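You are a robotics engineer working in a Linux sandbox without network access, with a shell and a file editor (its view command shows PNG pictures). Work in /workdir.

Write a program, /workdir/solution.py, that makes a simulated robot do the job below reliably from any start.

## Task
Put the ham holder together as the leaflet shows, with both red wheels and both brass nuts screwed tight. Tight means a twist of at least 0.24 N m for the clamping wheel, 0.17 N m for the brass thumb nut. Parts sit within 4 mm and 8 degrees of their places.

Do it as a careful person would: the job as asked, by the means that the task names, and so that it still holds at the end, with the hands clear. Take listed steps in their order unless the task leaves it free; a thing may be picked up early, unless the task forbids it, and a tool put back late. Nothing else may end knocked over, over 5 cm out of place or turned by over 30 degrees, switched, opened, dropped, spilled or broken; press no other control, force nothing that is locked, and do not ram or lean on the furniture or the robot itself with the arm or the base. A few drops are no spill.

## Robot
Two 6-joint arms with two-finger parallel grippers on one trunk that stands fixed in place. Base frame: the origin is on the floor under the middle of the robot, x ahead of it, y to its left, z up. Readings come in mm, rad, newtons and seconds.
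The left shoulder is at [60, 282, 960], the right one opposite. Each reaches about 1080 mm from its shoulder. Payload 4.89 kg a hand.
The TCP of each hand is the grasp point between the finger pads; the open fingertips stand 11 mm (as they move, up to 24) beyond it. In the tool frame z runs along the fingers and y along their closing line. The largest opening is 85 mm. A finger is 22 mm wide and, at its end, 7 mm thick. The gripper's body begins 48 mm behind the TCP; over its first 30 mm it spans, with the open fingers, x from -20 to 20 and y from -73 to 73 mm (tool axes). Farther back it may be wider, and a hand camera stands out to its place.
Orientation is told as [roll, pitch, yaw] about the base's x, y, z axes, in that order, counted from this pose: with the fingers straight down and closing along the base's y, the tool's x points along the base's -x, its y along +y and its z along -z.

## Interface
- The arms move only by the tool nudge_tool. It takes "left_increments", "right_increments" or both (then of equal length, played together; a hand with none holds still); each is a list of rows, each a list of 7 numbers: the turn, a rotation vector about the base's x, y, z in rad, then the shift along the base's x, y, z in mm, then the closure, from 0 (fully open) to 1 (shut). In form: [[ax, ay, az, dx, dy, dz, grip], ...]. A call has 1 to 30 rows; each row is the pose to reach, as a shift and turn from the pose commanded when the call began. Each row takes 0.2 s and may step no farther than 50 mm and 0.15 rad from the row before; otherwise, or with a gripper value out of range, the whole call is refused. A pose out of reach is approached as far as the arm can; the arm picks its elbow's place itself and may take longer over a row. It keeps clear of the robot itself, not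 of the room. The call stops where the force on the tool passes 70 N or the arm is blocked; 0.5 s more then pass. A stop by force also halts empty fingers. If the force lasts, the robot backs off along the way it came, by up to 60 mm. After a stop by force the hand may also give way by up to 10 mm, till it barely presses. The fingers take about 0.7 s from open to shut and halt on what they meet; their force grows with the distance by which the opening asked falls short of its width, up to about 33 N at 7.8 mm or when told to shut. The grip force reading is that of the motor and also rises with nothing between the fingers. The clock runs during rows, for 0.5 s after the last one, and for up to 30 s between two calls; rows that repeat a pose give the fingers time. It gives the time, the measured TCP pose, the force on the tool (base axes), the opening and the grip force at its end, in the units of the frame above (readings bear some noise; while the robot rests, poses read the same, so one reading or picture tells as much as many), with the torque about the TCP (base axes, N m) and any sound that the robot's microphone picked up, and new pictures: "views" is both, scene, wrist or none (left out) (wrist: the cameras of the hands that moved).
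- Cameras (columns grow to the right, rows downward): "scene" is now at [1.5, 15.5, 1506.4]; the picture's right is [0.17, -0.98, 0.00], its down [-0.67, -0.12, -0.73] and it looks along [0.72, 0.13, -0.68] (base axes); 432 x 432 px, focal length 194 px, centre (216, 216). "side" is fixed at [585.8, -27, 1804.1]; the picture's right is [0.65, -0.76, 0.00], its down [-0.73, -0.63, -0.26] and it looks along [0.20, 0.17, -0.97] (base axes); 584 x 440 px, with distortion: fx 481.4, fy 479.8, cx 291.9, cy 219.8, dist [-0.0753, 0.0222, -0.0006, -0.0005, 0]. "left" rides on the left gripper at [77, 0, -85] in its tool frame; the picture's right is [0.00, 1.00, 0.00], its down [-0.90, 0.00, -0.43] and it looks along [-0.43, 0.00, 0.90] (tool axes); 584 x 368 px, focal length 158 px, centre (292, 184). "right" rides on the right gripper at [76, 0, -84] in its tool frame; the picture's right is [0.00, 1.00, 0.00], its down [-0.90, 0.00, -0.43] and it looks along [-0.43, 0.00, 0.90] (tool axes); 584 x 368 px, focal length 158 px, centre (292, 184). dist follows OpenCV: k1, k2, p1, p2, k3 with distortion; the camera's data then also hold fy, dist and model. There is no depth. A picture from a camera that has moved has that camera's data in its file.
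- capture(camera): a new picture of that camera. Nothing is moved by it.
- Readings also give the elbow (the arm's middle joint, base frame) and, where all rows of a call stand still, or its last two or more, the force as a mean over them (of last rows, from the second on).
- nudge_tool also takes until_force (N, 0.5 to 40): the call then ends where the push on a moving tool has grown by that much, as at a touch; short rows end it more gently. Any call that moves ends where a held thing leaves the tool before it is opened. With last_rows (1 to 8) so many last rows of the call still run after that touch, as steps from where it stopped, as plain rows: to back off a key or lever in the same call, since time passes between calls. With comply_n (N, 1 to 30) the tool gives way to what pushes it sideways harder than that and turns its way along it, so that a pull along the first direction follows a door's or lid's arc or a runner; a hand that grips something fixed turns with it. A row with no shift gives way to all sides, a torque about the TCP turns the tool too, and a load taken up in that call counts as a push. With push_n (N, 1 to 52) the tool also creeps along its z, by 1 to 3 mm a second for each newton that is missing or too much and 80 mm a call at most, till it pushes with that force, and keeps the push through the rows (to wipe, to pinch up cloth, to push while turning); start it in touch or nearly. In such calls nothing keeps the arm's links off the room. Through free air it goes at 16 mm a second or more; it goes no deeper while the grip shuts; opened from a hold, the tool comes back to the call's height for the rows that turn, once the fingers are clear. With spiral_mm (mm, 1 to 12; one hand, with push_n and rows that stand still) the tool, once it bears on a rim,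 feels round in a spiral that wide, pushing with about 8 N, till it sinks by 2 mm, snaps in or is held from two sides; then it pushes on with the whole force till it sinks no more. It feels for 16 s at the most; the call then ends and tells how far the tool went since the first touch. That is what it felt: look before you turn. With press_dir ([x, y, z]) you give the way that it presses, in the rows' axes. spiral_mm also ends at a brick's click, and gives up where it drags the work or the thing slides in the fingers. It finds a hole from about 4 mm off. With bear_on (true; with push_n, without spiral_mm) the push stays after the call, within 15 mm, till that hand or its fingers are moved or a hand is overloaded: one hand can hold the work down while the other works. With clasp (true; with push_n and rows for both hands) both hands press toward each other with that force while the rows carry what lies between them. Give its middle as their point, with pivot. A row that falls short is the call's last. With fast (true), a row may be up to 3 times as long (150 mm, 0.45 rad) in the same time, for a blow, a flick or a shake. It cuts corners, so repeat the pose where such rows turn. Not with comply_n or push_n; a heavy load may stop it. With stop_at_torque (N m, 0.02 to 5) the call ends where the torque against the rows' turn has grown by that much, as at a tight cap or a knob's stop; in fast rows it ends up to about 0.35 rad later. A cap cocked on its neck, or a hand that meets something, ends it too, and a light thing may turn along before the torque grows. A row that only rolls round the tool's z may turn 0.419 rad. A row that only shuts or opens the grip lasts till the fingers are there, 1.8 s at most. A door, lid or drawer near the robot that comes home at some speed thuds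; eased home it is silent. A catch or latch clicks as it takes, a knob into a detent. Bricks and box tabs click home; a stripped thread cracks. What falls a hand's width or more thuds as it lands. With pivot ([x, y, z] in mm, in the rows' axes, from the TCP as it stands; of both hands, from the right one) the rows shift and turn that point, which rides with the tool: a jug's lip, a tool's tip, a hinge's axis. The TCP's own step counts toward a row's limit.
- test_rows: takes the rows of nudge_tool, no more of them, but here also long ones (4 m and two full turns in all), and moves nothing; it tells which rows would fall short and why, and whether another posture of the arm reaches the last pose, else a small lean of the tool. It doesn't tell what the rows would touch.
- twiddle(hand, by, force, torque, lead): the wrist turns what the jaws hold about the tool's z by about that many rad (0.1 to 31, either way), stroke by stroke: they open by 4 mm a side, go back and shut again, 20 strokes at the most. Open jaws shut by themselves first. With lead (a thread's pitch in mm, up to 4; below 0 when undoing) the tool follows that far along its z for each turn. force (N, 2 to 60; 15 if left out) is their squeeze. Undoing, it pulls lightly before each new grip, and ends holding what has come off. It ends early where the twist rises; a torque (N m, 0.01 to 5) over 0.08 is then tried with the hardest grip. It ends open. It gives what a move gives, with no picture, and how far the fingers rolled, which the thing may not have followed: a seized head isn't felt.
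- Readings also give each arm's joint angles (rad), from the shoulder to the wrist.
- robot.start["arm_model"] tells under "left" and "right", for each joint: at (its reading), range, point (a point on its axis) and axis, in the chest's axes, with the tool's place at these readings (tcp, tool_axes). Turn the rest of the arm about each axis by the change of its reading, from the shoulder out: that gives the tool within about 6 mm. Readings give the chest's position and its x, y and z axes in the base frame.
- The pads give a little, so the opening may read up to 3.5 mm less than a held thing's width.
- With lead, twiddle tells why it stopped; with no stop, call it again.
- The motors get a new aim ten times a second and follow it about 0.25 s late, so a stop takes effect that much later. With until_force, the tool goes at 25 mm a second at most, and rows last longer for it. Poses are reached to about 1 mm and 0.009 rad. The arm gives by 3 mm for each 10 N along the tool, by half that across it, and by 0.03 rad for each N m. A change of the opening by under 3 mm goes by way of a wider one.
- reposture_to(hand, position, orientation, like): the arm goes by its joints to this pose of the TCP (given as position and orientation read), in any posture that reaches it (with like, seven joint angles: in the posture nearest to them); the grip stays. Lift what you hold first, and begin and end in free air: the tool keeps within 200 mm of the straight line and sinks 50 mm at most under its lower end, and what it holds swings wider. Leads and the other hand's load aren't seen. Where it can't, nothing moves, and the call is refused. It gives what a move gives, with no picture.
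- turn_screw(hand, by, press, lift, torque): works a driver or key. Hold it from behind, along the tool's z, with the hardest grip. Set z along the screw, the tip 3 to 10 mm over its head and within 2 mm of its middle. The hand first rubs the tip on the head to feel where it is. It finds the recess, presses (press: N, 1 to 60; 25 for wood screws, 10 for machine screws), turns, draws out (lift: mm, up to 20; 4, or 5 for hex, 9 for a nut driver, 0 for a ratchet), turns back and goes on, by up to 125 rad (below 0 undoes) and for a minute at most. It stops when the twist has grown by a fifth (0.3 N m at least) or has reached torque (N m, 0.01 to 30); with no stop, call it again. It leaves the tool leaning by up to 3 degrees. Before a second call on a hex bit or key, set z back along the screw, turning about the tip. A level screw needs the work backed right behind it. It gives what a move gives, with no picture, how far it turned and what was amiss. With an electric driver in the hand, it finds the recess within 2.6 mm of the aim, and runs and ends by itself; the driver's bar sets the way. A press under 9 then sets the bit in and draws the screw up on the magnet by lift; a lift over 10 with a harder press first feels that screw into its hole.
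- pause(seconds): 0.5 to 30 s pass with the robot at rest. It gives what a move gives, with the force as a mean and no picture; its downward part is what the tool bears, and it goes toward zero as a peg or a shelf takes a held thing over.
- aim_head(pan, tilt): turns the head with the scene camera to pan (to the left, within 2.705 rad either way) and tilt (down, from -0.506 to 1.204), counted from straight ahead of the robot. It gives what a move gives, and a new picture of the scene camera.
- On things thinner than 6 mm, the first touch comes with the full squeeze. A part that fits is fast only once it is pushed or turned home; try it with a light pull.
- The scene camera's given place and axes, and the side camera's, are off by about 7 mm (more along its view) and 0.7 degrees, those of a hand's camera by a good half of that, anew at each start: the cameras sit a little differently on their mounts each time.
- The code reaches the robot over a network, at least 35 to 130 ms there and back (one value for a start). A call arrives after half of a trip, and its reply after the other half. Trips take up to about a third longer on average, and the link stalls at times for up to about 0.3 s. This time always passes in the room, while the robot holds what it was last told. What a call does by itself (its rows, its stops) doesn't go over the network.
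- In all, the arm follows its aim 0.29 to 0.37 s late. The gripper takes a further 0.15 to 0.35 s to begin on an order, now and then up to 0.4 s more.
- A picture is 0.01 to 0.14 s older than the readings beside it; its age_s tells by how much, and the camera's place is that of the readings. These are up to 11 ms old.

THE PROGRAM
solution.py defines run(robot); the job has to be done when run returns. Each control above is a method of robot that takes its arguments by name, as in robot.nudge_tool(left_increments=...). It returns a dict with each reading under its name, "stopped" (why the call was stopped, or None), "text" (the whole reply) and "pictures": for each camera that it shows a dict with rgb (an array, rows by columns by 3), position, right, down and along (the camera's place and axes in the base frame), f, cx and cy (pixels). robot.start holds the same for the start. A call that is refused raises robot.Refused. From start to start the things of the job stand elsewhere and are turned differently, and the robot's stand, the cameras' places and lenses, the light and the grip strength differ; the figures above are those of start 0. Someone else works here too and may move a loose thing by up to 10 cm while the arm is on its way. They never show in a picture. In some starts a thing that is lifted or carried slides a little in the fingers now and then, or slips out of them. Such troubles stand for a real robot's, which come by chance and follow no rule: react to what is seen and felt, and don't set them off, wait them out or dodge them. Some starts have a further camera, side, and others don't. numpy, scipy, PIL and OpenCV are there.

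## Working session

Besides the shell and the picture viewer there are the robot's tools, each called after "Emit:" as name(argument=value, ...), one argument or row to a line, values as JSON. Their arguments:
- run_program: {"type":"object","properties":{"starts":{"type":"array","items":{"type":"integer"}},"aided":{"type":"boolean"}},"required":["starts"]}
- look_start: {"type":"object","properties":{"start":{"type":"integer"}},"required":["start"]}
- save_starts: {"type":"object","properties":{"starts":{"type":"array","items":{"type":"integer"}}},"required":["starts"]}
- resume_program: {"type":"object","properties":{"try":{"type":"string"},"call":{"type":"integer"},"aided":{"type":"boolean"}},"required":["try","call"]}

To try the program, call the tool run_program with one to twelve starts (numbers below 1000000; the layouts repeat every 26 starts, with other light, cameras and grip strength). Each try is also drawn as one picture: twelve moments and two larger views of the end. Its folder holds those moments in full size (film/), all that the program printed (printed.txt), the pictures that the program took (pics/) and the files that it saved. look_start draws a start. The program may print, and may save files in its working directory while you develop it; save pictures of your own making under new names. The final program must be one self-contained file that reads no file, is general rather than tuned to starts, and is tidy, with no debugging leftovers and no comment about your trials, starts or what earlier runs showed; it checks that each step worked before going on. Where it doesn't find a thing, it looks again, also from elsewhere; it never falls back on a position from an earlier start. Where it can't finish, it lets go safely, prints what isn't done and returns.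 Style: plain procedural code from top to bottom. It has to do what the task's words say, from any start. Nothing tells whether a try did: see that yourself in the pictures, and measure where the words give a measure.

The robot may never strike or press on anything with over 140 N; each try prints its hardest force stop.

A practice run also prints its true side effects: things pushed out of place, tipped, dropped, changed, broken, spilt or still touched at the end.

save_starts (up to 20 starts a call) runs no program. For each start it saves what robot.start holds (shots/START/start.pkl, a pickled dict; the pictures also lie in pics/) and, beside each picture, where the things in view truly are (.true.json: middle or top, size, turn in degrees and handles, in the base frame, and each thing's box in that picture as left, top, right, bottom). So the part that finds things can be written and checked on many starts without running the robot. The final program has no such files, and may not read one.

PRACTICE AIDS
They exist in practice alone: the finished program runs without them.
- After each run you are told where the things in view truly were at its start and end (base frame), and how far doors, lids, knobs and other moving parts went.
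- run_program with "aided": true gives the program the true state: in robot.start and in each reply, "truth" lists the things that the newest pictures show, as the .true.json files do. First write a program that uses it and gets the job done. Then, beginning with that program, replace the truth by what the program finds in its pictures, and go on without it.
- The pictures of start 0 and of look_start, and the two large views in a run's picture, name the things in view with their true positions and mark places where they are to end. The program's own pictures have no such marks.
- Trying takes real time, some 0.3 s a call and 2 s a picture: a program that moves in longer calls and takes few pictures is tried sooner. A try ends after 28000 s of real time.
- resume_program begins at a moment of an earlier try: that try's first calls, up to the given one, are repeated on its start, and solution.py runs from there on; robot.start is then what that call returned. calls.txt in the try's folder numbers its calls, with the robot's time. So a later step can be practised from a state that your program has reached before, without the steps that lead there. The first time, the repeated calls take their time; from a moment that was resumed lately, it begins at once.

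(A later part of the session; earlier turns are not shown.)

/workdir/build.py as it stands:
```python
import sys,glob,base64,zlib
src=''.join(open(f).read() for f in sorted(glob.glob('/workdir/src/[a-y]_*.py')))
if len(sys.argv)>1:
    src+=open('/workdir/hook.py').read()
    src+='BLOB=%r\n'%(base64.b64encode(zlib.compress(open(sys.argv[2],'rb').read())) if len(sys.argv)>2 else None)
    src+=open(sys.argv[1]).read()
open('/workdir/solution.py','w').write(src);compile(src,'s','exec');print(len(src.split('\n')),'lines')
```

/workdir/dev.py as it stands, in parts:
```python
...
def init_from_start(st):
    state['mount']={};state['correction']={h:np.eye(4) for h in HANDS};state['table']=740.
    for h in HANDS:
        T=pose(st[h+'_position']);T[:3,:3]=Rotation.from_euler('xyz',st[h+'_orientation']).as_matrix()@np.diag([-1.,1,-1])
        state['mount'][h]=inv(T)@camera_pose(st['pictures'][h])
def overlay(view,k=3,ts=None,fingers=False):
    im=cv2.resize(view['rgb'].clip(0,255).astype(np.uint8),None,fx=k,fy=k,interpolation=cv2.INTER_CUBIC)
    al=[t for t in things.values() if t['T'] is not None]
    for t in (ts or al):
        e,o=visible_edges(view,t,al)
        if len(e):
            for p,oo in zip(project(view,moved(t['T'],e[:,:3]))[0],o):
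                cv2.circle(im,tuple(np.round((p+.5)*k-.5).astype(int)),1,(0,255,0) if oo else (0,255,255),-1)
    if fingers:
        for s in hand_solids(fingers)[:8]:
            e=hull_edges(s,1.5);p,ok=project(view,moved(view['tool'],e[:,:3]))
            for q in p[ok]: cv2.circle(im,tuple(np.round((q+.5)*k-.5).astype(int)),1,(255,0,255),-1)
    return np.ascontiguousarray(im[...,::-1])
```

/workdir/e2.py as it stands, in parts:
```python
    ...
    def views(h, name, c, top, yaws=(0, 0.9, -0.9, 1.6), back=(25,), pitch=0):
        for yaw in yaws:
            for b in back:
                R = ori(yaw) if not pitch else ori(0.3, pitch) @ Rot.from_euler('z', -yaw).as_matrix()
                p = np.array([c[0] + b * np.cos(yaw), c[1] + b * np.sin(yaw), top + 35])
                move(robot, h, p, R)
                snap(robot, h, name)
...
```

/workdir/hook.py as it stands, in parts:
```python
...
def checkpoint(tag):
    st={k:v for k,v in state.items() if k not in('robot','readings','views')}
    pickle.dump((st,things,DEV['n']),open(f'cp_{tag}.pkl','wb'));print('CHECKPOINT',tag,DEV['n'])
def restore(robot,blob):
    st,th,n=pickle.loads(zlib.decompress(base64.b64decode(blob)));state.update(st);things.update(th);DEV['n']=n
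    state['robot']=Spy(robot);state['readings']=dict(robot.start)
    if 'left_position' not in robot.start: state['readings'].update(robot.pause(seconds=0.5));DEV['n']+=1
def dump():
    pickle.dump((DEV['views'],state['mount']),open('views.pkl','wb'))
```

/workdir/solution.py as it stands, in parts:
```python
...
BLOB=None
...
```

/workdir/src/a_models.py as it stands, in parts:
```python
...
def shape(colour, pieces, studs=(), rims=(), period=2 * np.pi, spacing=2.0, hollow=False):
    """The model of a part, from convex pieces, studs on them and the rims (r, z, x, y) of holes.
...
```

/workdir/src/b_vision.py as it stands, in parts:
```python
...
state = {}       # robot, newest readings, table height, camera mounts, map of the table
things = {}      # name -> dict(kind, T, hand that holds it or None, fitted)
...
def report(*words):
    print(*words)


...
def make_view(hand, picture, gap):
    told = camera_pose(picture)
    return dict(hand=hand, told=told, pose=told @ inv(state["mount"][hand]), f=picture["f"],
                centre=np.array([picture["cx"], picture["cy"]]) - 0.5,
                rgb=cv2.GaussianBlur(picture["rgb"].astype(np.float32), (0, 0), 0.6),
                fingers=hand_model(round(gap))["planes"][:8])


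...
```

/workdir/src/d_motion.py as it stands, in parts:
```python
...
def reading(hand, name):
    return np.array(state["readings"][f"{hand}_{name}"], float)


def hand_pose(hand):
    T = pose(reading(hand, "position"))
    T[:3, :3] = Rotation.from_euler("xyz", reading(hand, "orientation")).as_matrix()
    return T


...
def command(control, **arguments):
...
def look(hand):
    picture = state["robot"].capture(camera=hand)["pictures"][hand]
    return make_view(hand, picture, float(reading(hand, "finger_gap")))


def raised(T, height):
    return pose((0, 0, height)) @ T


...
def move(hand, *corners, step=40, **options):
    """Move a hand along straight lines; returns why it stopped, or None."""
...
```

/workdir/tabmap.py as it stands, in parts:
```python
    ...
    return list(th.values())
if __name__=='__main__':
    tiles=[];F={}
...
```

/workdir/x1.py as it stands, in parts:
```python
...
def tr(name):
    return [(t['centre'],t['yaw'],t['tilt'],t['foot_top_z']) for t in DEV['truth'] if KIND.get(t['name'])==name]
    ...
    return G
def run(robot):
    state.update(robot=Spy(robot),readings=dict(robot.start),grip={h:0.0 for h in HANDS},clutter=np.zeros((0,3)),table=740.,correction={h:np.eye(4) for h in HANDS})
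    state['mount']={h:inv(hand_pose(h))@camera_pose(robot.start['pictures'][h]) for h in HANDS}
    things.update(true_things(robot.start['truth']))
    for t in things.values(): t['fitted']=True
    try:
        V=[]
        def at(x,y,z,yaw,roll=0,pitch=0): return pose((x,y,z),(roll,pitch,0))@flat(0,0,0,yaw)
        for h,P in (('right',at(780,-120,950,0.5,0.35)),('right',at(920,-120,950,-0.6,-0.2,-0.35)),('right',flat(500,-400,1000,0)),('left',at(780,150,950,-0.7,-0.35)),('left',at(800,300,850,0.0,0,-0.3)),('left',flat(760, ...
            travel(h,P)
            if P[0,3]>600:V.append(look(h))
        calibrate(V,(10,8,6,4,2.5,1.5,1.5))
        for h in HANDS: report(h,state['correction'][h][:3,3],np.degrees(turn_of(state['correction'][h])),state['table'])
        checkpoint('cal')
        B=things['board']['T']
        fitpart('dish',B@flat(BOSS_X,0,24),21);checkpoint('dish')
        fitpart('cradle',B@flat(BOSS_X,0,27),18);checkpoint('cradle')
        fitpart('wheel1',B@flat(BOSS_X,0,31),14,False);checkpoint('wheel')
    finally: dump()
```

```bash
cd /workdir; head -20 runs/008_start0/printed.txt; ls runs/008_start0 runs/008_start0/film; tail -8 runs/008_start0/calls.txt | cut -c1-300
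cat > show.py <<'E'
"""show.py run idx... : overlay of the state *after* fit (things at next capture not known) """
exec(open('dev.py').read())
def load_views(run):
    D,m=pickle.load(open(glob.glob(f'/workdir/runs/{int(run):03d}_*/views.pkl')[0],'rb'));state['mount']=m
    return D
def view_of(d,setup=True):
    if setup:
        things.clear();things.update(pickle.loads(d['things']));state['correction'],state['table']=pickle.loads(d['cal'])
    p=dict(d['pic'],rgb=cv2.imdecode(np.frombuffer(d['png'],np.uint8),-1))
    return make_view(d['cam'],p,d['gap'])
if __name__=='__main__':
    D=load_views(sys.argv[1]);ns=[int(a) for a in sys.argv[2:] if a.isdigit()];print([d['n'] for d in D])
    full='full' in sys.argv;ims=[]
    for d in D:
        if d['n'] in ns:
            v=view_of(d);k=2 if full else 3
            im=overlay(v,k) if 'raw' not in sys.argv else cv2.resize(v['rgb'].astype(np.uint8)[...,::-1],None,fx=k,fy=k,interpolation=cv2.INTER_CUBIC)
            im=np.ascontiguousarray(im if full else im[100*k:310*k,192*k:392*k]);cv2.putText(im,str(d['n']),(5,25),0,.9,(255,255,255),2);ims.append(im)
    c=(2 if len(ims)>2 else 1) if full else 3
    while len(ims)%c and len(ims)>c: ims.append(ims[0]*0)
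    im=np.vstack([np.hstack(ims[i:i+c]) for i in range(0,len(ims),c)])
    if im.shape[1]>1900: im=cv2.resize(im,None,fx=.75,fy=.75,interpolation=cv2.INTER_AREA)
    cv2.imwrite('v/a.png',im)
E
sed -i "s/view\['tool'\]/view['pose']/" dev.py; python show.py 8 25 29 43 49 63 67
```

```text
[13 t=22 r=21] left [-1.48 -2.6   6.49] [0.2  0.3  0.01] 739.53
[13 t=22 r=21] right [ -2.01  -1.58 -10.19] [ 0.09 -0.    0.02] 739.53
CHECKPOINT cal 13
[13 t=22 r=21] grasp (np.float64(-19.252834184332663), 30.0, np.float64(2.4425939414586963), np.float64(52.224226354181724)) 5.44
[15 t=28 r=26]   seen 0.85 [-0.15 -0.4  -0.  ]
[19 t=33 r=28]   gap 3.6 29.0 [-0.3 -0.6  1.3]
[20 t=33 r=29]   in fingers 0.9 [1.25 1.51 0.  ] 0.0
[22 t=35 r=32]   hold 0.84 [ 0.84 -0.49 -2.75] [ 0.46  0.25 -0.02] 3.6
[24 t=37 r=35]   hold 0.94 [-0.3  -0.58  1.12] [ 0.5  -0.18 -0.02] 3.6
[24 t=37 r=35]   board 0.83 [ 0.07 -0.53  0.  ]
[28 t=41 r=40]   hover err [-0.48 -0.72 24.91] [-0.22 -0.26 -0.  ]
     >> nudge_tool {'until_force': 4} | stopped in row 10 (left hand): the force on the tool changed by as much as was asked; the commanded pose now lies on the row's line, as far along as the tool got | ["left joints allow a turn about the tool's z of: [2.793, -3.142]", "stopped in row 10 (left hand): the force on the tool changed by as much as was asked; the commanded pose now lies on the row's line, as far along as the tool got"]
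[29 t=44 r=44]   down err [ 0.14 -0.66 -0.24] [ 0.1 -0.6  0.7] [-0.03 -0.01  0.  ]
[30 t=44 r=45]   hold 0.65 [-2.17 -0.03  6.13] [-0.32 -1.87 -0.07] 3.6
[33 t=47 r=49]   placed 0.8 [-0.01 -0.39  0.  ] -0.0 [([890.0, 319.0, 772.0], -95.0, 0, [764.0, 781.0])]
CHECKPOINT dish 33
[33 t=47 r=49] grasp (np.float64(-20.86128264885135), 30.0, np.float64(6.338409690501283), np.float64(16.9092473609262)) 16.51
[35 t=49 r=51]   seen 0.92 [ 0.19 -0.06 -0.  ]
[38 t=55 r=55]   gap 40.2 32.7 [1.3 1.  0.3]
[39 t=55 r=56]   in fingers 0.97 [-0.29 -0.67  0.  ] 0.19
runs/008_start0:
calls.txt
cp_cal.pkl
cp_cradle.pkl
cp_dish.pkl
cp_wheel.pkl
film
film.png
pics
printed.txt
solution.py
views.pkl

runs/008_start0/film:
00_0s.png
01_6s.png
02_19s.png
03_28s.png
04_33s.png
05_44s.png
06_49s.png
07_61s.png
08_66s.png
09_73s.png
10_84s.png
11_87s.png
60 79.9 s nudge_tool
61 79.9 s capture
62 83.5 s nudge_tool
63 83.6 s capture
64 84.6 s nudge_tool
65 85.5 s nudge_tool
66 87.2 s nudge_tool
67 87.2 s capture
[2, 4, 7, 9, 11, 13, 15, 20, 22, 24, 30, 33, 35, 39, 41, 43, 49, 52, 54, 59, 61, 63, 67]
```

View /workdir/runs/008_start0/film.png

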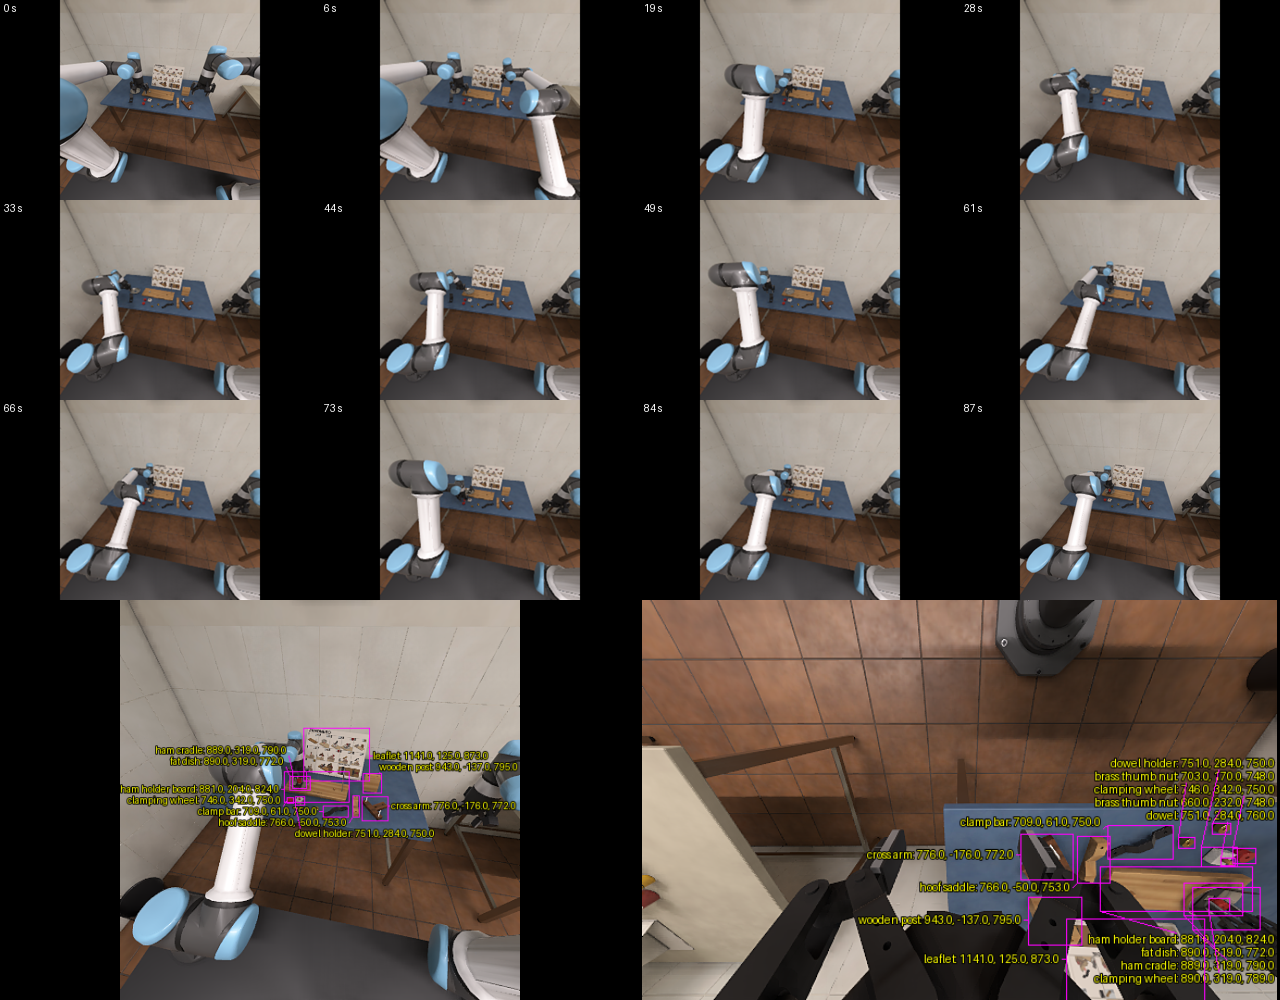

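```bash
cd /workdir; python show.py 8 22 24 30 43 49 67
```

```text
[2, 4, 7, 9, 11, 13, 15, 20, 22, 24, 30, 33, 35, 39, 41, 43, 49, 52, 54, 59, 61, 63, 67]
```

View /workdir/v/a.png

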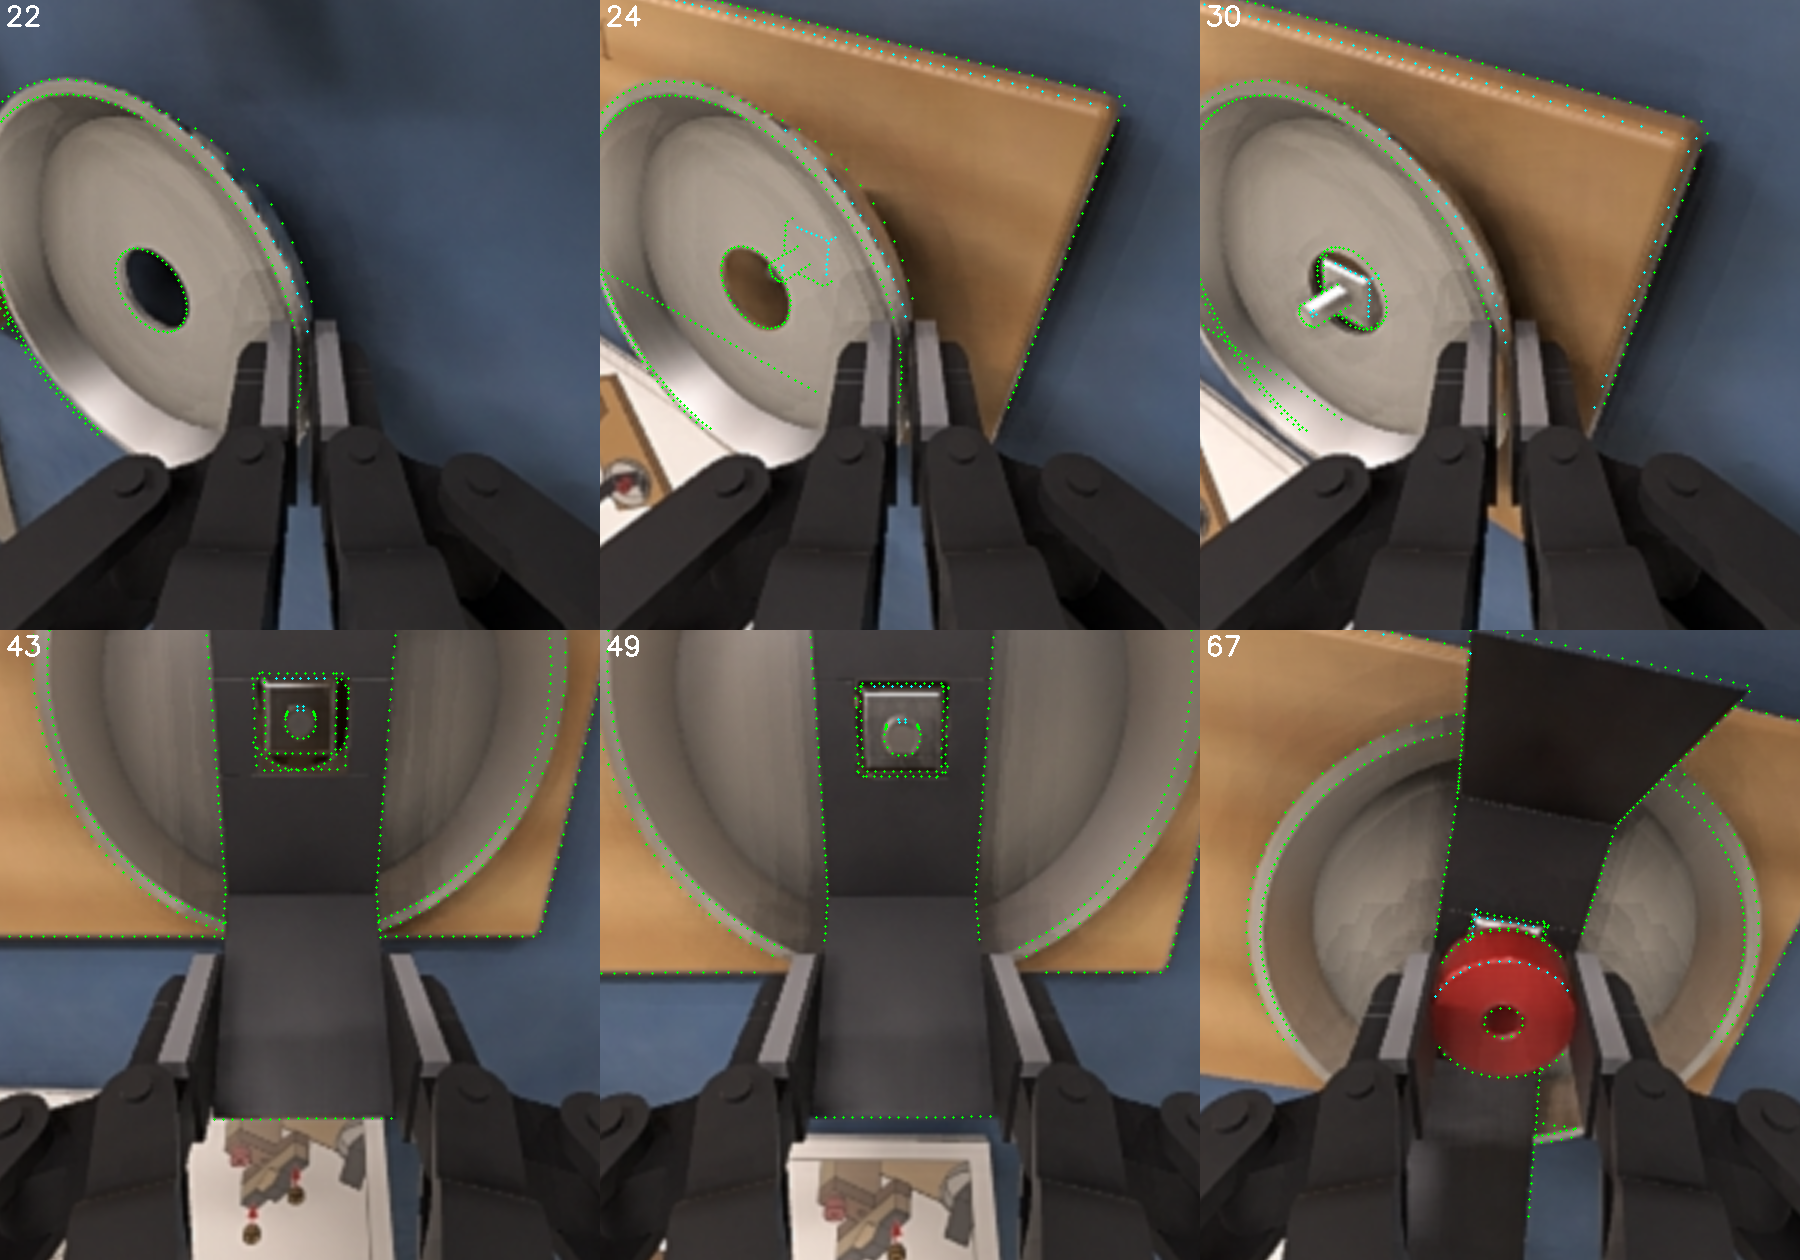

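```bash
cd /workdir; python - <<'E'
s=open('x1.py').read()
i=s.index("def run(robot)")
open('xc.py','w').write(s[:i])
s=open('build.py').read()
s=s.replace("src+=open(sys.argv[1]).read()","src+=open('/workdir/xc.py').read()+open(sys.argv[1]).read()")
open('build.py','w').write(s)
E
cat > x2.py <<'E'
def run(robot):
    restore(robot,BLOB);h='left';own=things['wheel1'];own['hand']=None
    try:
        report('start',hand_pose(h)[:3,3])
        for k in range(4):
            r=command('twiddle',hand=h,by=12.56,force=15,torque=0.3,lead=1.25)
            print(r['text']);print({k:v for k,v in r.items() if k not in('text','pictures','truth') and not k.startswith('right')})
            look(h);report(hand_pose(h)[:3,3],tr('wheel'))
            if r['stopped']:break
    finally: dump()
E
python build.py x2.py runs/008_start0/cp_wheel.pkl
```

```text
779 lines
```

Emit:
resume_program(
  try="008_start0",
  call=67,
  aided=true,
)

```text
start 0: the program ran to its end; ended at 284 s after 8 calls; force stops 0; side effects: none; picture: runs/009_start0/film.png
truly, at the start (base frame, mm): ham holder board middle [881.0, 204.0, 824.0], turned -94.0 degrees; fat dish middle [890.0, 521.0, 748.0], turned -98.0 degrees; ham cradle middle [718.0, 510.0, 763.0], turned -73.0 degrees; wooden post middle [943.0, -137.0, 795.0], turned -91.0 degrees; dowel middle [751.0, 284.0, 760.0], turned -101.0 degrees; cross arm middle [776.0, -176.0, 772.0], turned -56.0 degrees; hoof saddle middle [766.0, -50.0, 753.0], turned -87.0 degrees; clamp bar middle [709.0, 61.0, 750.0], turned 34.0 degrees; clamping wheel middle [685.0, 340.0, 750.0], turned -66.0 degrees; brass thumb nut middle [660.0, 232.0, 748.0], turned -105.0 degrees; clamping wheel middle [746.0, 342.0,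 750.0], turned -97.0 degrees; brass thumb nut middle [703.0, 170.0, 748.0], turned -91.0 degrees; dowel holder middle [751.0, 284.0, 750.0], turned -101.0 degrees
truly, at the end (base frame, mm): ham holder board middle [881.0, 204.0, 824.0], turned -94.0 degrees; fat dish middle [890.0, 319.0, 772.0], turned -96.0 degrees; ham cradle middle [890.0, 319.0, 790.0], turned -94.0 degrees; wooden post middle [943.0, -137.0, 795.0], turned -91.0 degrees; dowel middle [751.0, 284.0, 760.0], turned -101.0 degrees; cross arm middle [776.0, -176.0, 772.0], turned -56.0 degrees; hoof saddle middle [766.0, -50.0, 753.0], turned -87.0 degrees; clamp bar middle [709.0, 61.0, 750.0], turned 34.0 degrees; clamping wheel middle [890.0, 319.0, 781.0], turned 92.0 degrees; brass thumb nut middle [660.0, 232.0, 748.0], turned -105.0 degrees; clamping wheel middle [746.0, 342.0, 750.0], turned -97.0 degrees; brass thumb nut middle [703.0, 170.0, 748.0], turned -91.0 degrees; dowel holder middle [751.0, 284.0, 750.0], turned -101.0 degrees; leaflet middle [1141.0, 125.0, 873.0], turned -96.0 degrees
0.127], 'left_ft_force': [0.3, 0.4, -0.2], 'left_mean force': [0.16, -0.23, 0.08], 'left_torque': [-0.01, 0.03, 0.0], 'left_finger_gap': 50.6, 'left_grip_force': 0.0, 'left_joint angles': [-0.049, 1.026, 0.0, 0.892, 1.888, 1.545, 0.079], 'left_elbow': [423.7, 430.4, 1180.4], 'chest position': [-0.1, -0.1, 960.0], 'chest axes': [[1.0, 0.0, 0.0], [0.0, 1.0, 0.0], [0.0, 0.0, 1.0]], 'head pan, tilt': [0.176, 0.75], 'fingers rolled': 12.566, 'strokes': 6}
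[73 t=256 r=211] [890.4 319.5 802.1] [([890.0, 319.0, 782.0], -68.0, 0, [772.0, 792.0]), ([746.0, 342.0, 750.0], -97.0, 0, [740.0, 760.0])]
     >> twiddle {'hand': 'left', 'by': 12.56, 'force': 15, 'torque': 0.3, 'lead': 1.25} | the twist at the wrist rose to the torque asked for | ['fingers rolled: 3.526', 'strokes: 4', 'stopped: the twist at the wrist rose to the torque asked for']
time_s: 283.8
left_position: [891.4, 319.0, 802.3]
left_orientation: [-0.038, 0.005, -0.745]
left_ft_force: [0.0, 0.7, -0.6]
left_mean force: [-0.44, 0.02, -0.2]
left_torque: [0.01, 0.02, 0.04]
left_finger_gap: 50.6
left_grip_force: 0.1
left_joint angles: [-0.047, 1.028, 0.0, 0.887, 1.885, 1.548, -0.792]
left_elbow: [423.0, 432.2, 1179.0]
right_position: [499.5, -399.8, 1000.9]
right_orientation: [0.0, 0.002, -0.002]
right_ft_force: [0.7, -0.1, 0.1]
right_mean force: [-0.06, -0.05, 0.31]
right_torque: [0.0, -0.02, -0.01]
right_finger_gap: 85.2
right_grip_force: 0.0
right_joint angles: [-0.264, -0.11, 0.0, 2.044, 1.932, 1.573, -0.262]
right_elbow: [16.9, -398.8, 1382.0]
chest position: [-0.1, -0.1, 960.0]
chest axes: [[1.0, 0.0, 0.0], [0.0, 1.0, 0.0], [0.0, 0.0, 1.0]]
head pan, tilt: [0.176, 0.75]
fingers rolled: 3.526
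strokes: 4
stopped: the twist at the wrist rose to the torque asked for
{'stopped': 'the twist at the wrist rose to the torque asked for', 'time_s': 283.8, 'left_position': [891.4, 319.0, 802.3], 'left_orientation': [-0.038, 0.005, -0.745], 'left_ft_force': [0.0, 0.7, -0.6], 'left_mean force': [-0.44, 0.02, -0.2], 'left_torque': [0.01, 0.02, 0.04], 'left_finger_gap': 50.6, 'left_grip_force': 0.1, 'left_joint angles': [-0.047, 1.028, 0.0, 0.887, 1.885, 1.548, -0.792], 'left_elbow': [423.0, 432.2, 1179.0], 'chest position': [-0.1, -0.1, 960.0], 'chest axes': [[1.0, 0.0, 0.0], [0.0, 1.0, 0.0], [0.0, 0.0, 1.0]], 'head pan, tilt': [0.176, 0.75], 'fingers rolled': 3.526, 'strokes': 4}
[75 t=284 r=234] [891.4 319.  802.3] [([890.0, 319.0, 781.0], 92.0, 0, [771.0, 791.0]), ([746.0, 342.0, 750.0], -97.0, 0, [740.0, 760.0])]
```

```bash
cd /workdir; grep -E "^\[|>>|left_position|left_orientation|mean force|stopped:|finger_gap" runs/009_start0/printed.txt | grep -v right_ | cut -c1-220; cat runs/009_start0/calls.txt | tail -9; python show.py 9 69 71 75 raw
```

```text
[67 t=87 r=69] start [890.8 318.6 810. ]
     >> twiddle {'hand': 'left', 'by': 12.56, 'force': 15, 'torque': 0.3, 'lead': 1.25} | None | ['fingers rolled: 12.566', 'strokes: 6']
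left_position: [890.5, 318.9, 807.1]
left_orientation: [-0.009, 0.021, 0.131]
left_mean force: [-0.04, 0.03, 0.17]
left_finger_gap: 49.3
{'stopped': None, 'time_s': 141.8, 'left_position': [890.5, 318.9, 807.1], 'left_orientation': [-0.009, 0.021, 0.131], 'left_ft_force': [1.2, 0.7, -0.4], 'left_mean force': [-0.04, 0.03, 0.17], 'left_torque': [0.02, 0.01
[69 t=142 r=115] [890.5 318.9 807.1] [([890.0, 319.0, 787.0], -67.0, 0, [777.0, 797.0]), ([746.0, 342.0, 750.0], -97.0, 0, [740.0, 760.0])]
     >> twiddle {'hand': 'left', 'by': 12.56, 'force': 15, 'torque': 0.3, 'lead': 1.25} | None | ['fingers rolled: 12.566', 'strokes: 6']
left_position: [890.7, 319.4, 804.7]
left_orientation: [-0.028, 0.033, 0.129]
left_mean force: [0.07, -0.25, -0.13]
left_finger_gap: 50.6
{'stopped': None, 'time_s': 198.4, 'left_position': [890.7, 319.4, 804.7], 'left_orientation': [-0.028, 0.033, 0.129], 'left_ft_force': [0.3, -0.8, -0.4], 'left_mean force': [0.07, -0.25, -0.13], 'left_torque': [0.02, 0.
[71 t=198 r=164] [890.7 319.4 804.7] [([890.0, 319.0, 784.0], -68.0, 0, [774.0, 794.0]), ([746.0, 342.0, 750.0], -97.0, 0, [740.0, 760.0])]
     >> twiddle {'hand': 'left', 'by': 12.56, 'force': 15, 'torque': 0.3, 'lead': 1.25} | None | ['fingers rolled: 12.566', 'strokes: 6']
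left_position: [890.4, 319.5, 802.1]
left_orientation: [-0.024, 0.031, 0.127]
left_mean force: [0.16, -0.23, 0.08]
left_finger_gap: 50.6
{'stopped': None, 'time_s': 255.6, 'left_position': [890.4, 319.5, 802.1], 'left_orientation': [-0.024, 0.031, 0.127], 'left_ft_force': [0.3, 0.4, -0.2], 'left_mean force': [0.16, -0.23, 0.08], 'left_torque': [-0.01, 0.0
[73 t=256 r=211] [890.4 319.5 802.1] [([890.0, 319.0, 782.0], -68.0, 0, [772.0, 792.0]), ([746.0, 342.0, 750.0], -97.0, 0, [740.0, 760.0])]
     >> twiddle {'hand': 'left', 'by': 12.56, 'force': 15, 'torque': 0.3, 'lead': 1.25} | the twist at the wrist rose to the torque asked for | ['fingers rolled: 3.526', 'strokes: 4', 'stopped: the twist at the wrist ros
left_position: [891.4, 319.0, 802.3]
left_orientation: [-0.038, 0.005, -0.745]
left_mean force: [-0.44, 0.02, -0.2]
left_finger_gap: 50.6
stopped: the twist at the wrist rose to the torque asked for
{'stopped': 'the twist at the wrist rose to the torque asked for', 'time_s': 283.8, 'left_position': [891.4, 319.0, 802.3], 'left_orientation': [-0.038, 0.005, -0.745], 'left_ft_force': [0.0, 0.7, -0.6], 'left_mean force
[75 t=284 r=234] [891.4 319.  802.3] [([890.0, 319.0, 781.0], 92.0, 0, [771.0, 791.0]), ([746.0, 342.0, 750.0], -97.0, 0, [740.0, 760.0])]
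67 86.6 s capture
68 141.8 s twiddle
69 141.9 s capture
70 198.4 s twiddle
71 198.5 s capture
72 255.6 s twiddle
73 255.7 s capture
74 283.8 s twiddle
75 283.9 s capture
[69, 71, 73, 75]
```

View /workdir/v/a.png

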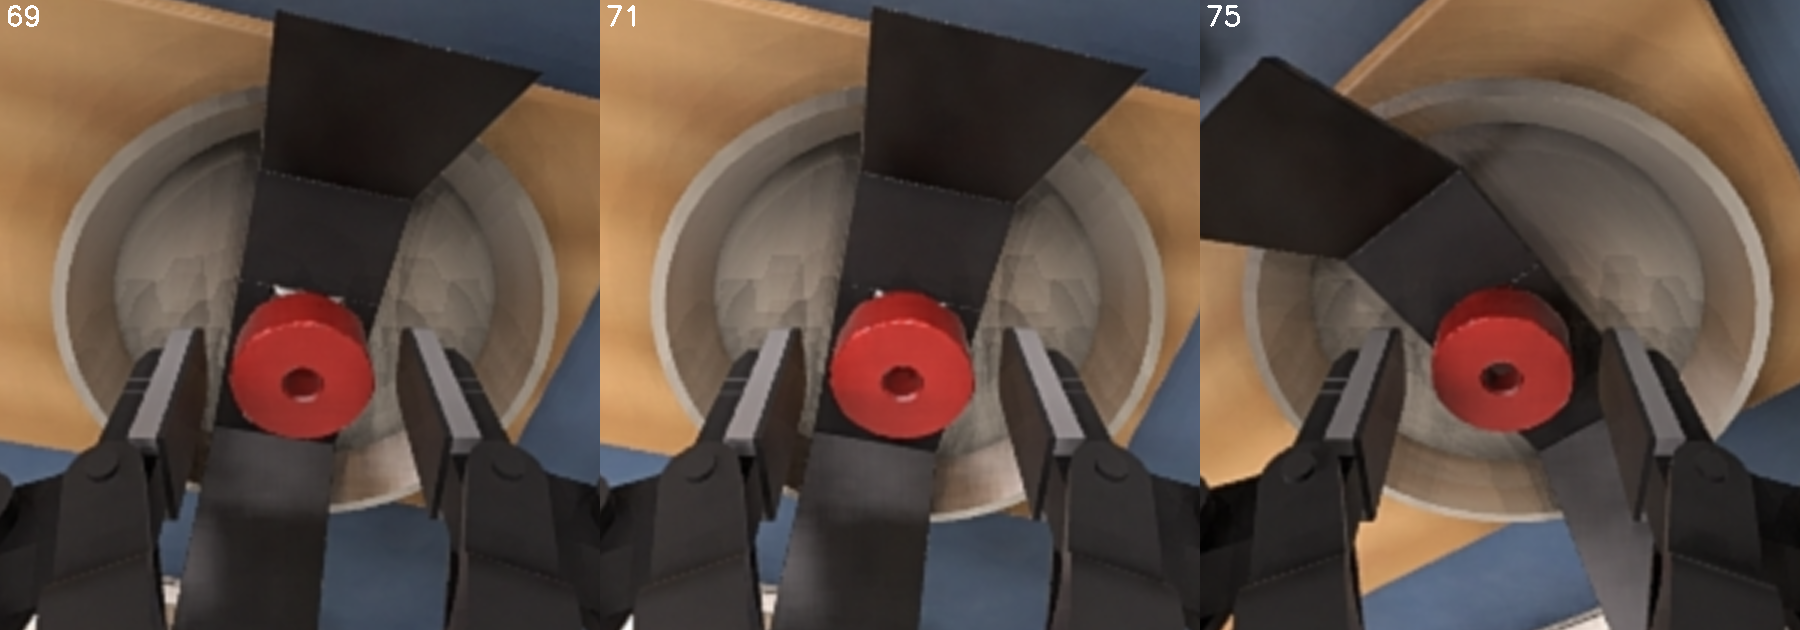

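```bash
cd /workdir; cat > x2.py <<'E'
def roll(hand,by,rate=0.41,first=(),dz=0,**kw):
    n=int(abs(by)/rate)+1;axis=hand_pose(hand)[:3,2]
    rows=[[0.]*6+[g] for g in first]+[[*(axis*by*(i+1)/n).tolist(),0,0,dz*(i+1)/n,state['grip'][hand]] for i in range(n)]
    r=command('nudge_tool',**{hand+'_increments':rows},**kw)
    H=hand_pose(hand)
    report('roll',by,H[:3,3],reading(hand,'orientation')*57.3,'q6',reading(hand,'joint angles')[-1],'F',reading(hand,'ft_force'),'T',reading(hand,'torque'),reading(hand,'finger_gap'),reading(hand,'grip_force'),r['stopped'],r.get('sound'))
    return r
def run(robot):
    restore(robot,BLOB);h='left';own=things['wheel1'];own['hand']=None
    try:
        H0=hand_pose(h);report('start',H0[:3,3])
        done=0
        for k in range(12):
            q=reading(h,'joint angles')[-1];state['grip'][h]=1.0
            r=roll(h,-2.85-q,first=[1.0],stop_at_torque=0.12)
            done+=q-reading(h,'joint angles')[-1];report('done',done)
            if r['stopped']:break
            state['grip'][h]=1-44/85.3
            try: roll(h,2.85-reading(h,'joint angles')[-1],first=[state['grip'][h]],dz=H0[2,3]-done*1.25/6.283-.5-hand_pose(h)[2,3])
            except robot.Refused as e:
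                print('refused',e);roll(h,2.85-reading(h,'joint angles')[-1],first=[state['grip'][h]])
                move(h,raised(hand_pose(h),H0[2,3]-done*1.25/6.283-.5-hand_pose(h)[2,3]))
        look(h);report(tr('wheel'));checkpoint('snug')
        for k in range(24):
            r=roll(h,-0.06)
            if 'crack' in r['text']: print(r['text'])
        look(h);report(tr('wheel'),tr('board'))
    finally: dump()
E
python build.py x2.py runs/008_start0/cp_wheel.pkl
```

```text
797 lines
```

Emit:
resume_program(
  try="008_start0",
  call=67,
  aided=true,
)

```text
start 0: the program ran to its end; ended at 171 s after 41 calls; force stops 0; side effects: ham knob0 is still touched; picture: runs/010_start0/film.png
truly, at the start (base frame, mm): ham holder board middle [881.0, 204.0, 824.0], turned -94.0 degrees; fat dish middle [890.0, 521.0, 748.0], turned -98.0 degrees; ham cradle middle [718.0, 510.0, 763.0], turned -73.0 degrees; wooden post middle [943.0, -137.0, 795.0], turned -91.0 degrees; dowel middle [751.0, 284.0, 760.0], turned -101.0 degrees; cross arm middle [776.0, -176.0, 772.0], turned -56.0 degrees; hoof saddle middle [766.0, -50.0, 753.0], turned -87.0 degrees; clamp bar middle [709.0, 61.0, 750.0], turned 34.0 degrees; clamping wheel middle [685.0, 340.0, 750.0], turned -66.0 degrees; brass thumb nut middle [660.0, 232.0, 748.0], turned -105.0 degrees; clamping wheel middle [746.0, 342.0, 750.0], turned -97.0 degrees; brass thumb nut middle [703.0, 170.0, 748.0], turned -91.0 degrees; dowel holder middle [751.0, 284.0, 750.0], turned -101.0 degrees
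truly, at the end (base frame, mm): ham holder board middle [881.0, 204.0, 824.0], turned -95.0 degrees; fat dish middle [890.0, 319.0, 772.0], turned -96.0 degrees; ham cradle middle [890.0, 319.0, 790.0], turned -94.0 degrees; wooden post middle [943.0, -137.0, 795.0], turned -91.0 degrees; dowel middle [751.0, 284.0, 760.0], turned -101.0 degrees; cross arm middle [776.0, -176.0, 772.0], turned -56.0 degrees; hoof saddle middle [766.0, -50.0, 753.0], turned -87.0 degrees; clamp bar middle [709.0, 61.0, 750.0], turned 34.0 degrees; clamping wheel middle [890.0, 319.0, 781.0], turned 92.0 degrees; brass thumb nut middle [660.0, 232.0, 748.0], turned -105.0 degrees; clamping wheel middle [746.0, 342.0, 750.0], turned -97.0 degrees; brass thumb nut middle [703.0, 170.0, 748.0], turned -91.0 degrees; dowel holder middle [751.0, 284.0, 750.0], turned -101.0 degrees; leaflet middle [1141.0, 125.0, 873.0], turned -96.0 degrees
  -73.92] q6 -1.33 F [ 3.3 -0.4  0.2] T [ 0.1  -0.23  0.46] 33.6 32.7 None None
[92 t=157 r=61] roll -0.06 [890.4 320.2 802.4] [ -2.01   0.52 -77.07] q6 -1.39 F [2.5 1.7 2.8] T [ 0.14 -0.2   0.59] 34.3 33.1 None None
[93 t=158 r=62] roll -0.06 [890.5 320.4 802.4] [ -2.18   0.69 -80.51] q6 -1.44 F [-0.3  2.1  0.2] T [ 0.13 -0.18  0.53] 34.2 33.0 None None
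[94 t=159 r=63] roll -0.06 [890.8 319.7 802.1] [ -2.12   0.57 -84.52] q6 -1.51 F [1.9 2.3 2.5] T [ 0.08 -0.12  0.41] 34.2 33.2 None None
[95 t=160 r=64] roll -0.06 [891.  318.7 802.3] [ -2.29   0.4  -88.13] q6 -1.58 F [0.8 1.4 2.7] T [ 0.11 -0.22  0.36] 34.2 32.9 None None
[96 t=161 r=65] roll -0.06 [891.  318.8 802.2] [ -2.29   0.   -91.62] q6 -1.64 F [0.2 0.1 3.1] T [ 0.08 -0.1   0.28] 34.2 33.1 None None
[97 t=162 r=66] roll -0.06 [891.2 319.6 801.9] [ -2.41   0.11 -95.12] q6 -1.7 F [-0.2  2.8  2.8] T [ 0.07 -0.2   0.27] 34.2 32.8 None None
[98 t=163 r=67] roll -0.06 [890.9 318.9 801.9] [ -2.41  -0.52 -98.67] q6 -1.76 F [-1.2 -1.5  0.5] T [-0.03 -0.27  0.08] 33.9 32.6 None None
[99 t=163 r=68] roll -0.06 [890.8 318.8 801.9] [  -2.18   -0.52 -101.94] q6 -1.82 F [-1.8 -0.4 -0.1] T [ 0.03 -0.27  0.23] 33.7 32.9 None None
[100 t=164 r=69] roll -0.06 [890.9 319.2 801.9] [  -2.29   -0.69 -104.69] q6 -1.87 F [-0.3 -3.   0.3] T [-0.03 -0.2   0.51] 33.7 33.1 None None
[101 t=165 r=70] roll -0.06 [891.  319.2 802. ] [  -2.18   -0.8  -108.01] q6 -1.93 F [-2.2 -1.3  0.1] T [-0.02 -0.17  0.58] 34.1 32.7 None None
[102 t=166 r=71] roll -0.06 [891.5 320.2 802.1] [  -2.18   -0.8  -111.68] q6 -1.99 F [2.5 1.  0.5] T [ 0.03 -0.2   0.51] 34.7 32.1 None None
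[103 t=167 r=72] roll -0.06 [891.5 319.8 802.2] [  -2.18   -0.8  -115.12] q6 -2.05 F [0.8 3.  0.2] T [ 0.05 -0.23  0.44] 34.7 32.5 None None
[104 t=168 r=73] roll -0.06 [891.8 320.1 802.1] [  -2.12   -0.69 -118.73] q6 -2.11 F [1.  2.3 1.5] T [ 0.   -0.24  0.37] 34.7 33.1 None None
[105 t=169 r=74] roll -0.06 [891.8 320.2 802.1] [  -1.89   -1.2  -122.28] q6 -2.18 F [3.6 2.2 0.1] T [ 0.03 -0.16  0.24] 34.7 33.2 None None
[106 t=170 r=75] roll -0.06 [891.8 319.9 802.1] [  -1.89   -1.43 -125.83] q6 -2.24 F [ 3.1  0.8 -0.8] T [ 0.01 -0.21  0.2 ] 34.7 33.0 None None
[107 t=171 r=77] roll -0.06 [891.3 319.3 802.1] [  -1.49   -1.32 -129.73] q6 -2.3 F [ 2.7 -0.2 -0.5] T [-0.02 -0.14  0.08] 33.6 33.1 None None
[108 t=171 r=77] [([890.0, 319.0, 781.0], 92.0, 0, [771.0, 791.0]), ([746.0, 342.0, 750.0], -97.0, 0, [740.0, 760.0])] [([881.0, 204.0, 824.0], -95.0, 0, [740.0, 909.0])]
```

```bash
cd /workdir; cut -c1-250 $(ls -d runs/* | tail -1)/printed.txt
```

```text
[67 t=87 r=0] start [890.7 318.9 810. ]
[68 t=89 r=3] roll -2.92 [889.8 318.7 810.6] [   0.52   -1.2  -160.5 ] q6 -2.85 F [ 0.4 -0.4 -0.4] T [0.   0.   0.02] 33.7 33.5 None None
[68 t=89 r=3] done 2.92
[69 t=93 r=5] roll 5.7 [891.  319.1 809.2] [  1.09  -0.69 165.54] q6 2.85 F [0.1 0.2 0.1] T [ 0.   -0.02 -0.03] 44.0 0.1 None None
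[70 t=97 r=9] roll -5.7 [890.7 319.2 808.3] [   0.     -1.09 -160.84] q6 -2.85 F [3.3 2.7 0.5] T [0.37 0.06 0.02] 33.6 32.8 None None
[70 t=97 r=9] done 8.61
[71 t=102 r=11] roll 5.7 [889.8 318.3 808.3] [  1.32  -0.97 165.71] q6 2.85 F [ 0.4 -0.4  0.7] T [ 0.02  0.01 -0.01] 44.4 0.0 None None
[72 t=107 r=16] roll -5.7 [890.6 318.9 807.4] [  -0.29   -1.6  -160.9 ] q6 -2.85 F [-0.8  2.8  0. ] T [0.33 0.12 0.03] 33.6 32.8 None None
[72 t=107 r=16] done 14.31
[73 t=111 r=18] roll 5.7 [890.8 318.7 808. ] [  1.38  -1.72 165.48] q6 2.85 F [0.2 0.6 1.1] T [ 0.03 -0.01  0.03] 44.4 0.1 None None
[74 t=115 r=23] roll -5.7 [891.2 318.9 807. ] [  -0.29   -2.12 -160.73] q6 -2.85 F [ 3.8  3.1 -0.1] T [0.36 0.03 0.01] 33.2 32.3 None None
[74 t=115 r=23] done 20.0
[75 t=120 r=25] roll 5.7 [890.3 318.9 806.4] [  1.38  -1.89 166.11] q6 2.85 F [0.3 0.1 0.1] T [0.01 0.04 0.01] 44.4 0.0 None None
[76 t=124 r=30] roll -5.7 [890.6 318.8 805.7] [  -0.29   -2.23 -161.01] q6 -2.85 F [ 0.6  0.9 -0.2] T [0.37 0.03 0.01] 33.2 32.7 None None
[76 t=124 r=30] done 25.71
[77 t=128 r=32] roll 5.7 [890.7 318.2 805.2] [  1.49  -2.18 165.6 ] q6 2.85 F [ 0.7  0.8 -0.6] T [ 0.   -0.01  0.  ] 44.4 0.0 None None
[78 t=132 r=36] roll -5.7 [890.9 318.7 804.4] [  -0.57   -2.75 -160.73] q6 -2.85 F [-0.4  0.4 -0.7] T [0.33 0.05 0.04] 32.9 33.3 None None
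[78 t=132 r=36] done 31.4
[79 t=136 r=38] roll 5.7 [890.1 318.9 804.3] [  1.6   -2.41 165.71] q6 2.85 F [-0.1 -0.7 -0.1] T [-0.01 -0.01  0.01] 44.6 0.1 None None
[80 t=140 r=43] roll -5.7 [891.1 319.1 804. ] [  -0.63   -2.81 -160.73] q6 -2.85 F [-0.8  0.6  0.2] T [0.29 0.04 0.04] 33.1 33.3 None None
[80 t=140 r=43] done 37.09
[81 t=145 r=45] roll 5.7 [891.  319.4 802.1] [  1.6   -2.81 165.6 ] q6 2.85 F [-0.2 -0.4  0.9] T [-0.03 -0.01  0.  ] 44.5 0.1 None None
     >> nudge_tool {'stop_at_torque': 0.12} | stopped in row 12 (left hand): the torque grew by the amount asked; the commanded pose is now the measured one | ["left joints allow a turn about the tool's z of: [2.094, -3.84]", 'stopped in row 12 (left
[82 t=148 r=50] roll -5.7 [890.7 319.2 802.5] [ -1.89   1.32 -50.54] q6 -0.92 F [0.7 2.6 0.8] T [-0.09  0.06  0.08] 33.6 32.2 stopped in row 12 (left hand): the torque grew by the amount asked; the commanded pose is now the measured one None
[82 t=148 r=50] done 40.86
[83 t=148 r=51] [([890.0, 319.0, 781.0], 115.0, 0, [771.0, 791.0]), ([746.0, 342.0, 750.0], -97.0, 0, [740.0, 760.0])]
CHECKPOINT snug 83
[84 t=150 r=52] roll -0.06 [890.7 319.2 802.5] [ -1.83   1.32 -50.54] q6 -0.92 F [0.8 2.1 1. ] T [-0.05  0.03  0.03] 33.6 32.7 None None
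[85 t=150 r=53] roll -0.06 [890.7 319.2 802.5] [ -1.83   1.32 -53.92] q6 -0.98 F [-0.5  0.   4. ] T [ 0.07 -0.05  0.01] 33.6 32.7 None None
[86 t=151 r=54] roll -0.06 [890.7 319.2 802.5] [ -1.83   1.2  -57.53] q6 -1.04 F [-1.3  0.1  3.1] T [ 0.09 -0.22  0.01] 33.6 32.7 None None
[87 t=152 r=55] roll -0.06 [890.7 319.2 802.4] [ -1.78   1.2  -60.68] q6 -1.1 F [-1.3  0.5  2. ] T [ 0.27 -0.22  0.02] 33.6 33.0 None None
[88 t=153 r=57] roll -0.06 [890.7 319.2 802.4] [ -1.78   0.97 -64.52] q6 -1.16 F [2.4 0.4 0.1] T [ 0.26 -0.24 -0.01] 33.6 32.7 None None
[89 t=154 r=58] roll -0.06 [890.7 319.2 802.4] [ -1.78   0.92 -67.96] q6 -1.22 F [-0.8 -0.1  0.2] T [ 0.28 -0.28  0.05] 33.6 32.8 None None
[90 t=155 r=59] roll -0.06 [890.7 319.2 802.4] [ -1.83   0.69 -71.22] q6 -1.28 F [ 1.9 -0.5  0.1] T [ 0.23 -0.28  0.04] 33.6 32.9 None None
[91 t=156 r=60] roll -0.06 [890.7 319.3 802.4] [ -1.78   0.8  -73.92] q6 -1.33 F [ 3.3 -0.4  0.2] T [ 0.1  -0.23  0.46] 33.6 32.7 None None
[92 t=157 r=61] roll -0.06 [890.4 320.2 802.4] [ -2.01   0.52 -77.07] q6 -1.39 F [2.5 1.7 2.8] T [ 0.14 -0.2   0.59] 34.3 33.1 None None
[93 t=158 r=62] roll -0.06 [890.5 320.4 802.4] [ -2.18   0.69 -80.51] q6 -1.44 F [-0.3  2.1  0.2] T [ 0.13 -0.18  0.53] 34.2 33.0 None None
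[94 t=159 r=63] roll -0.06 [890.8 319.7 802.1] [ -2.12   0.57 -84.52] q6 -1.51 F [1.9 2.3 2.5] T [ 0.08 -0.12  0.41] 34.2 33.2 None None
[95 t=160 r=64] roll -0.06 [891.  318.7 802.3] [ -2.29   0.4  -88.13] q6 -1.58 F [0.8 1.4 2.7] T [ 0.11 -0.22  0.36] 34.2 32.9 None None
[96 t=161 r=65] roll -0.06 [891.  318.8 802.2] [ -2.29   0.   -91.62] q6 -1.64 F [0.2 0.1 3.1] T [ 0.08 -0.1   0.28] 34.2 33.1 None None
[97 t=162 r=66] roll -0.06 [891.2 319.6 801.9] [ -2.41   0.11 -95.12] q6 -1.7 F [-0.2  2.8  2.8] T [ 0.07 -0.2   0.27] 34.2 32.8 None None
[98 t=163 r=67] roll -0.06 [890.9 318.9 801.9] [ -2.41  -0.52 -98.67] q6 -1.76 F [-1.2 -1.5  0.5] T [-0.03 -0.27  0.08] 33.9 32.6 None None
[99 t=163 r=68] roll -0.06 [890.8 318.8 801.9] [  -2.18   -0.52 -101.94] q6 -1.82 F [-1.8 -0.4 -0.1] T [ 0.03 -0.27  0.23] 33.7 32.9 None None
[100 t=164 r=69] roll -0.06 [890.9 319.2 801.9] [  -2.29   -0.69 -104.69] q6 -1.87 F [-0.3 -3.   0.3] T [-0.03 -0.2   0.51] 33.7 33.1 None None
[101 t=165 r=70] roll -0.06 [891.  319.2 802. ] [  -2.18   -0.8  -108.01] q6 -1.93 F [-2.2 -1.3  0.1] T [-0.02 -0.17  0.58] 34.1 32.7 None None
[102 t=166 r=71] roll -0.06 [891.5 320.2 802.1] [  -2.18   -0.8  -111.68] q6 -1.99 F [2.5 1.  0.5] T [ 0.03 -0.2   0.51] 34.7 32.1 None None
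[103 t=167 r=72] roll -0.06 [891.5 319.8 802.2] [  -2.18   -0.8  -115.12] q6 -2.05 F [0.8 3.  0.2] T [ 0.05 -0.23  0.44] 34.7 32.5 None None
[104 t=168 r=73] roll -0.06 [891.8 320.1 802.1] [  -2.12   -0.69 -118.73] q6 -2.11 F [1.  2.3 1.5] T [ 0.   -0.24  0.37] 34.7 33.1 None None
[105 t=169 r=74] roll -0.06 [891.8 320.2 802.1] [  -1.89   -1.2  -122.28] q6 -2.18 F [3.6 2.2 0.1] T [ 0.03 -0.16  0.24] 34.7 33.2 None None
[106 t=170 r=75] roll -0.06 [891.8 319.9 802.1] [  -1.89   -1.43 -125.83] q6 -2.24 F [ 3.1  0.8 -0.8] T [ 0.01 -0.21  0.2 ] 34.7 33.0 None None
[107 t=171 r=77] roll -0.06 [891.3 319.3 802.1] [  -1.49   -1.32 -129.73] q6 -2.3 F [ 2.7 -0.2 -0.5] T [-0.02 -0.14  0.08] 33.6 33.1 None None
[108 t=171 r=77] [([890.0, 319.0, 781.0], 92.0, 0, [771.0, 791.0]), ([746.0, 342.0, 750.0], -97.0, 0, [740.0, 760.0])] [([881.0, 204.0, 824.0], -95.0, 0, [740.0, 909.0])]
```

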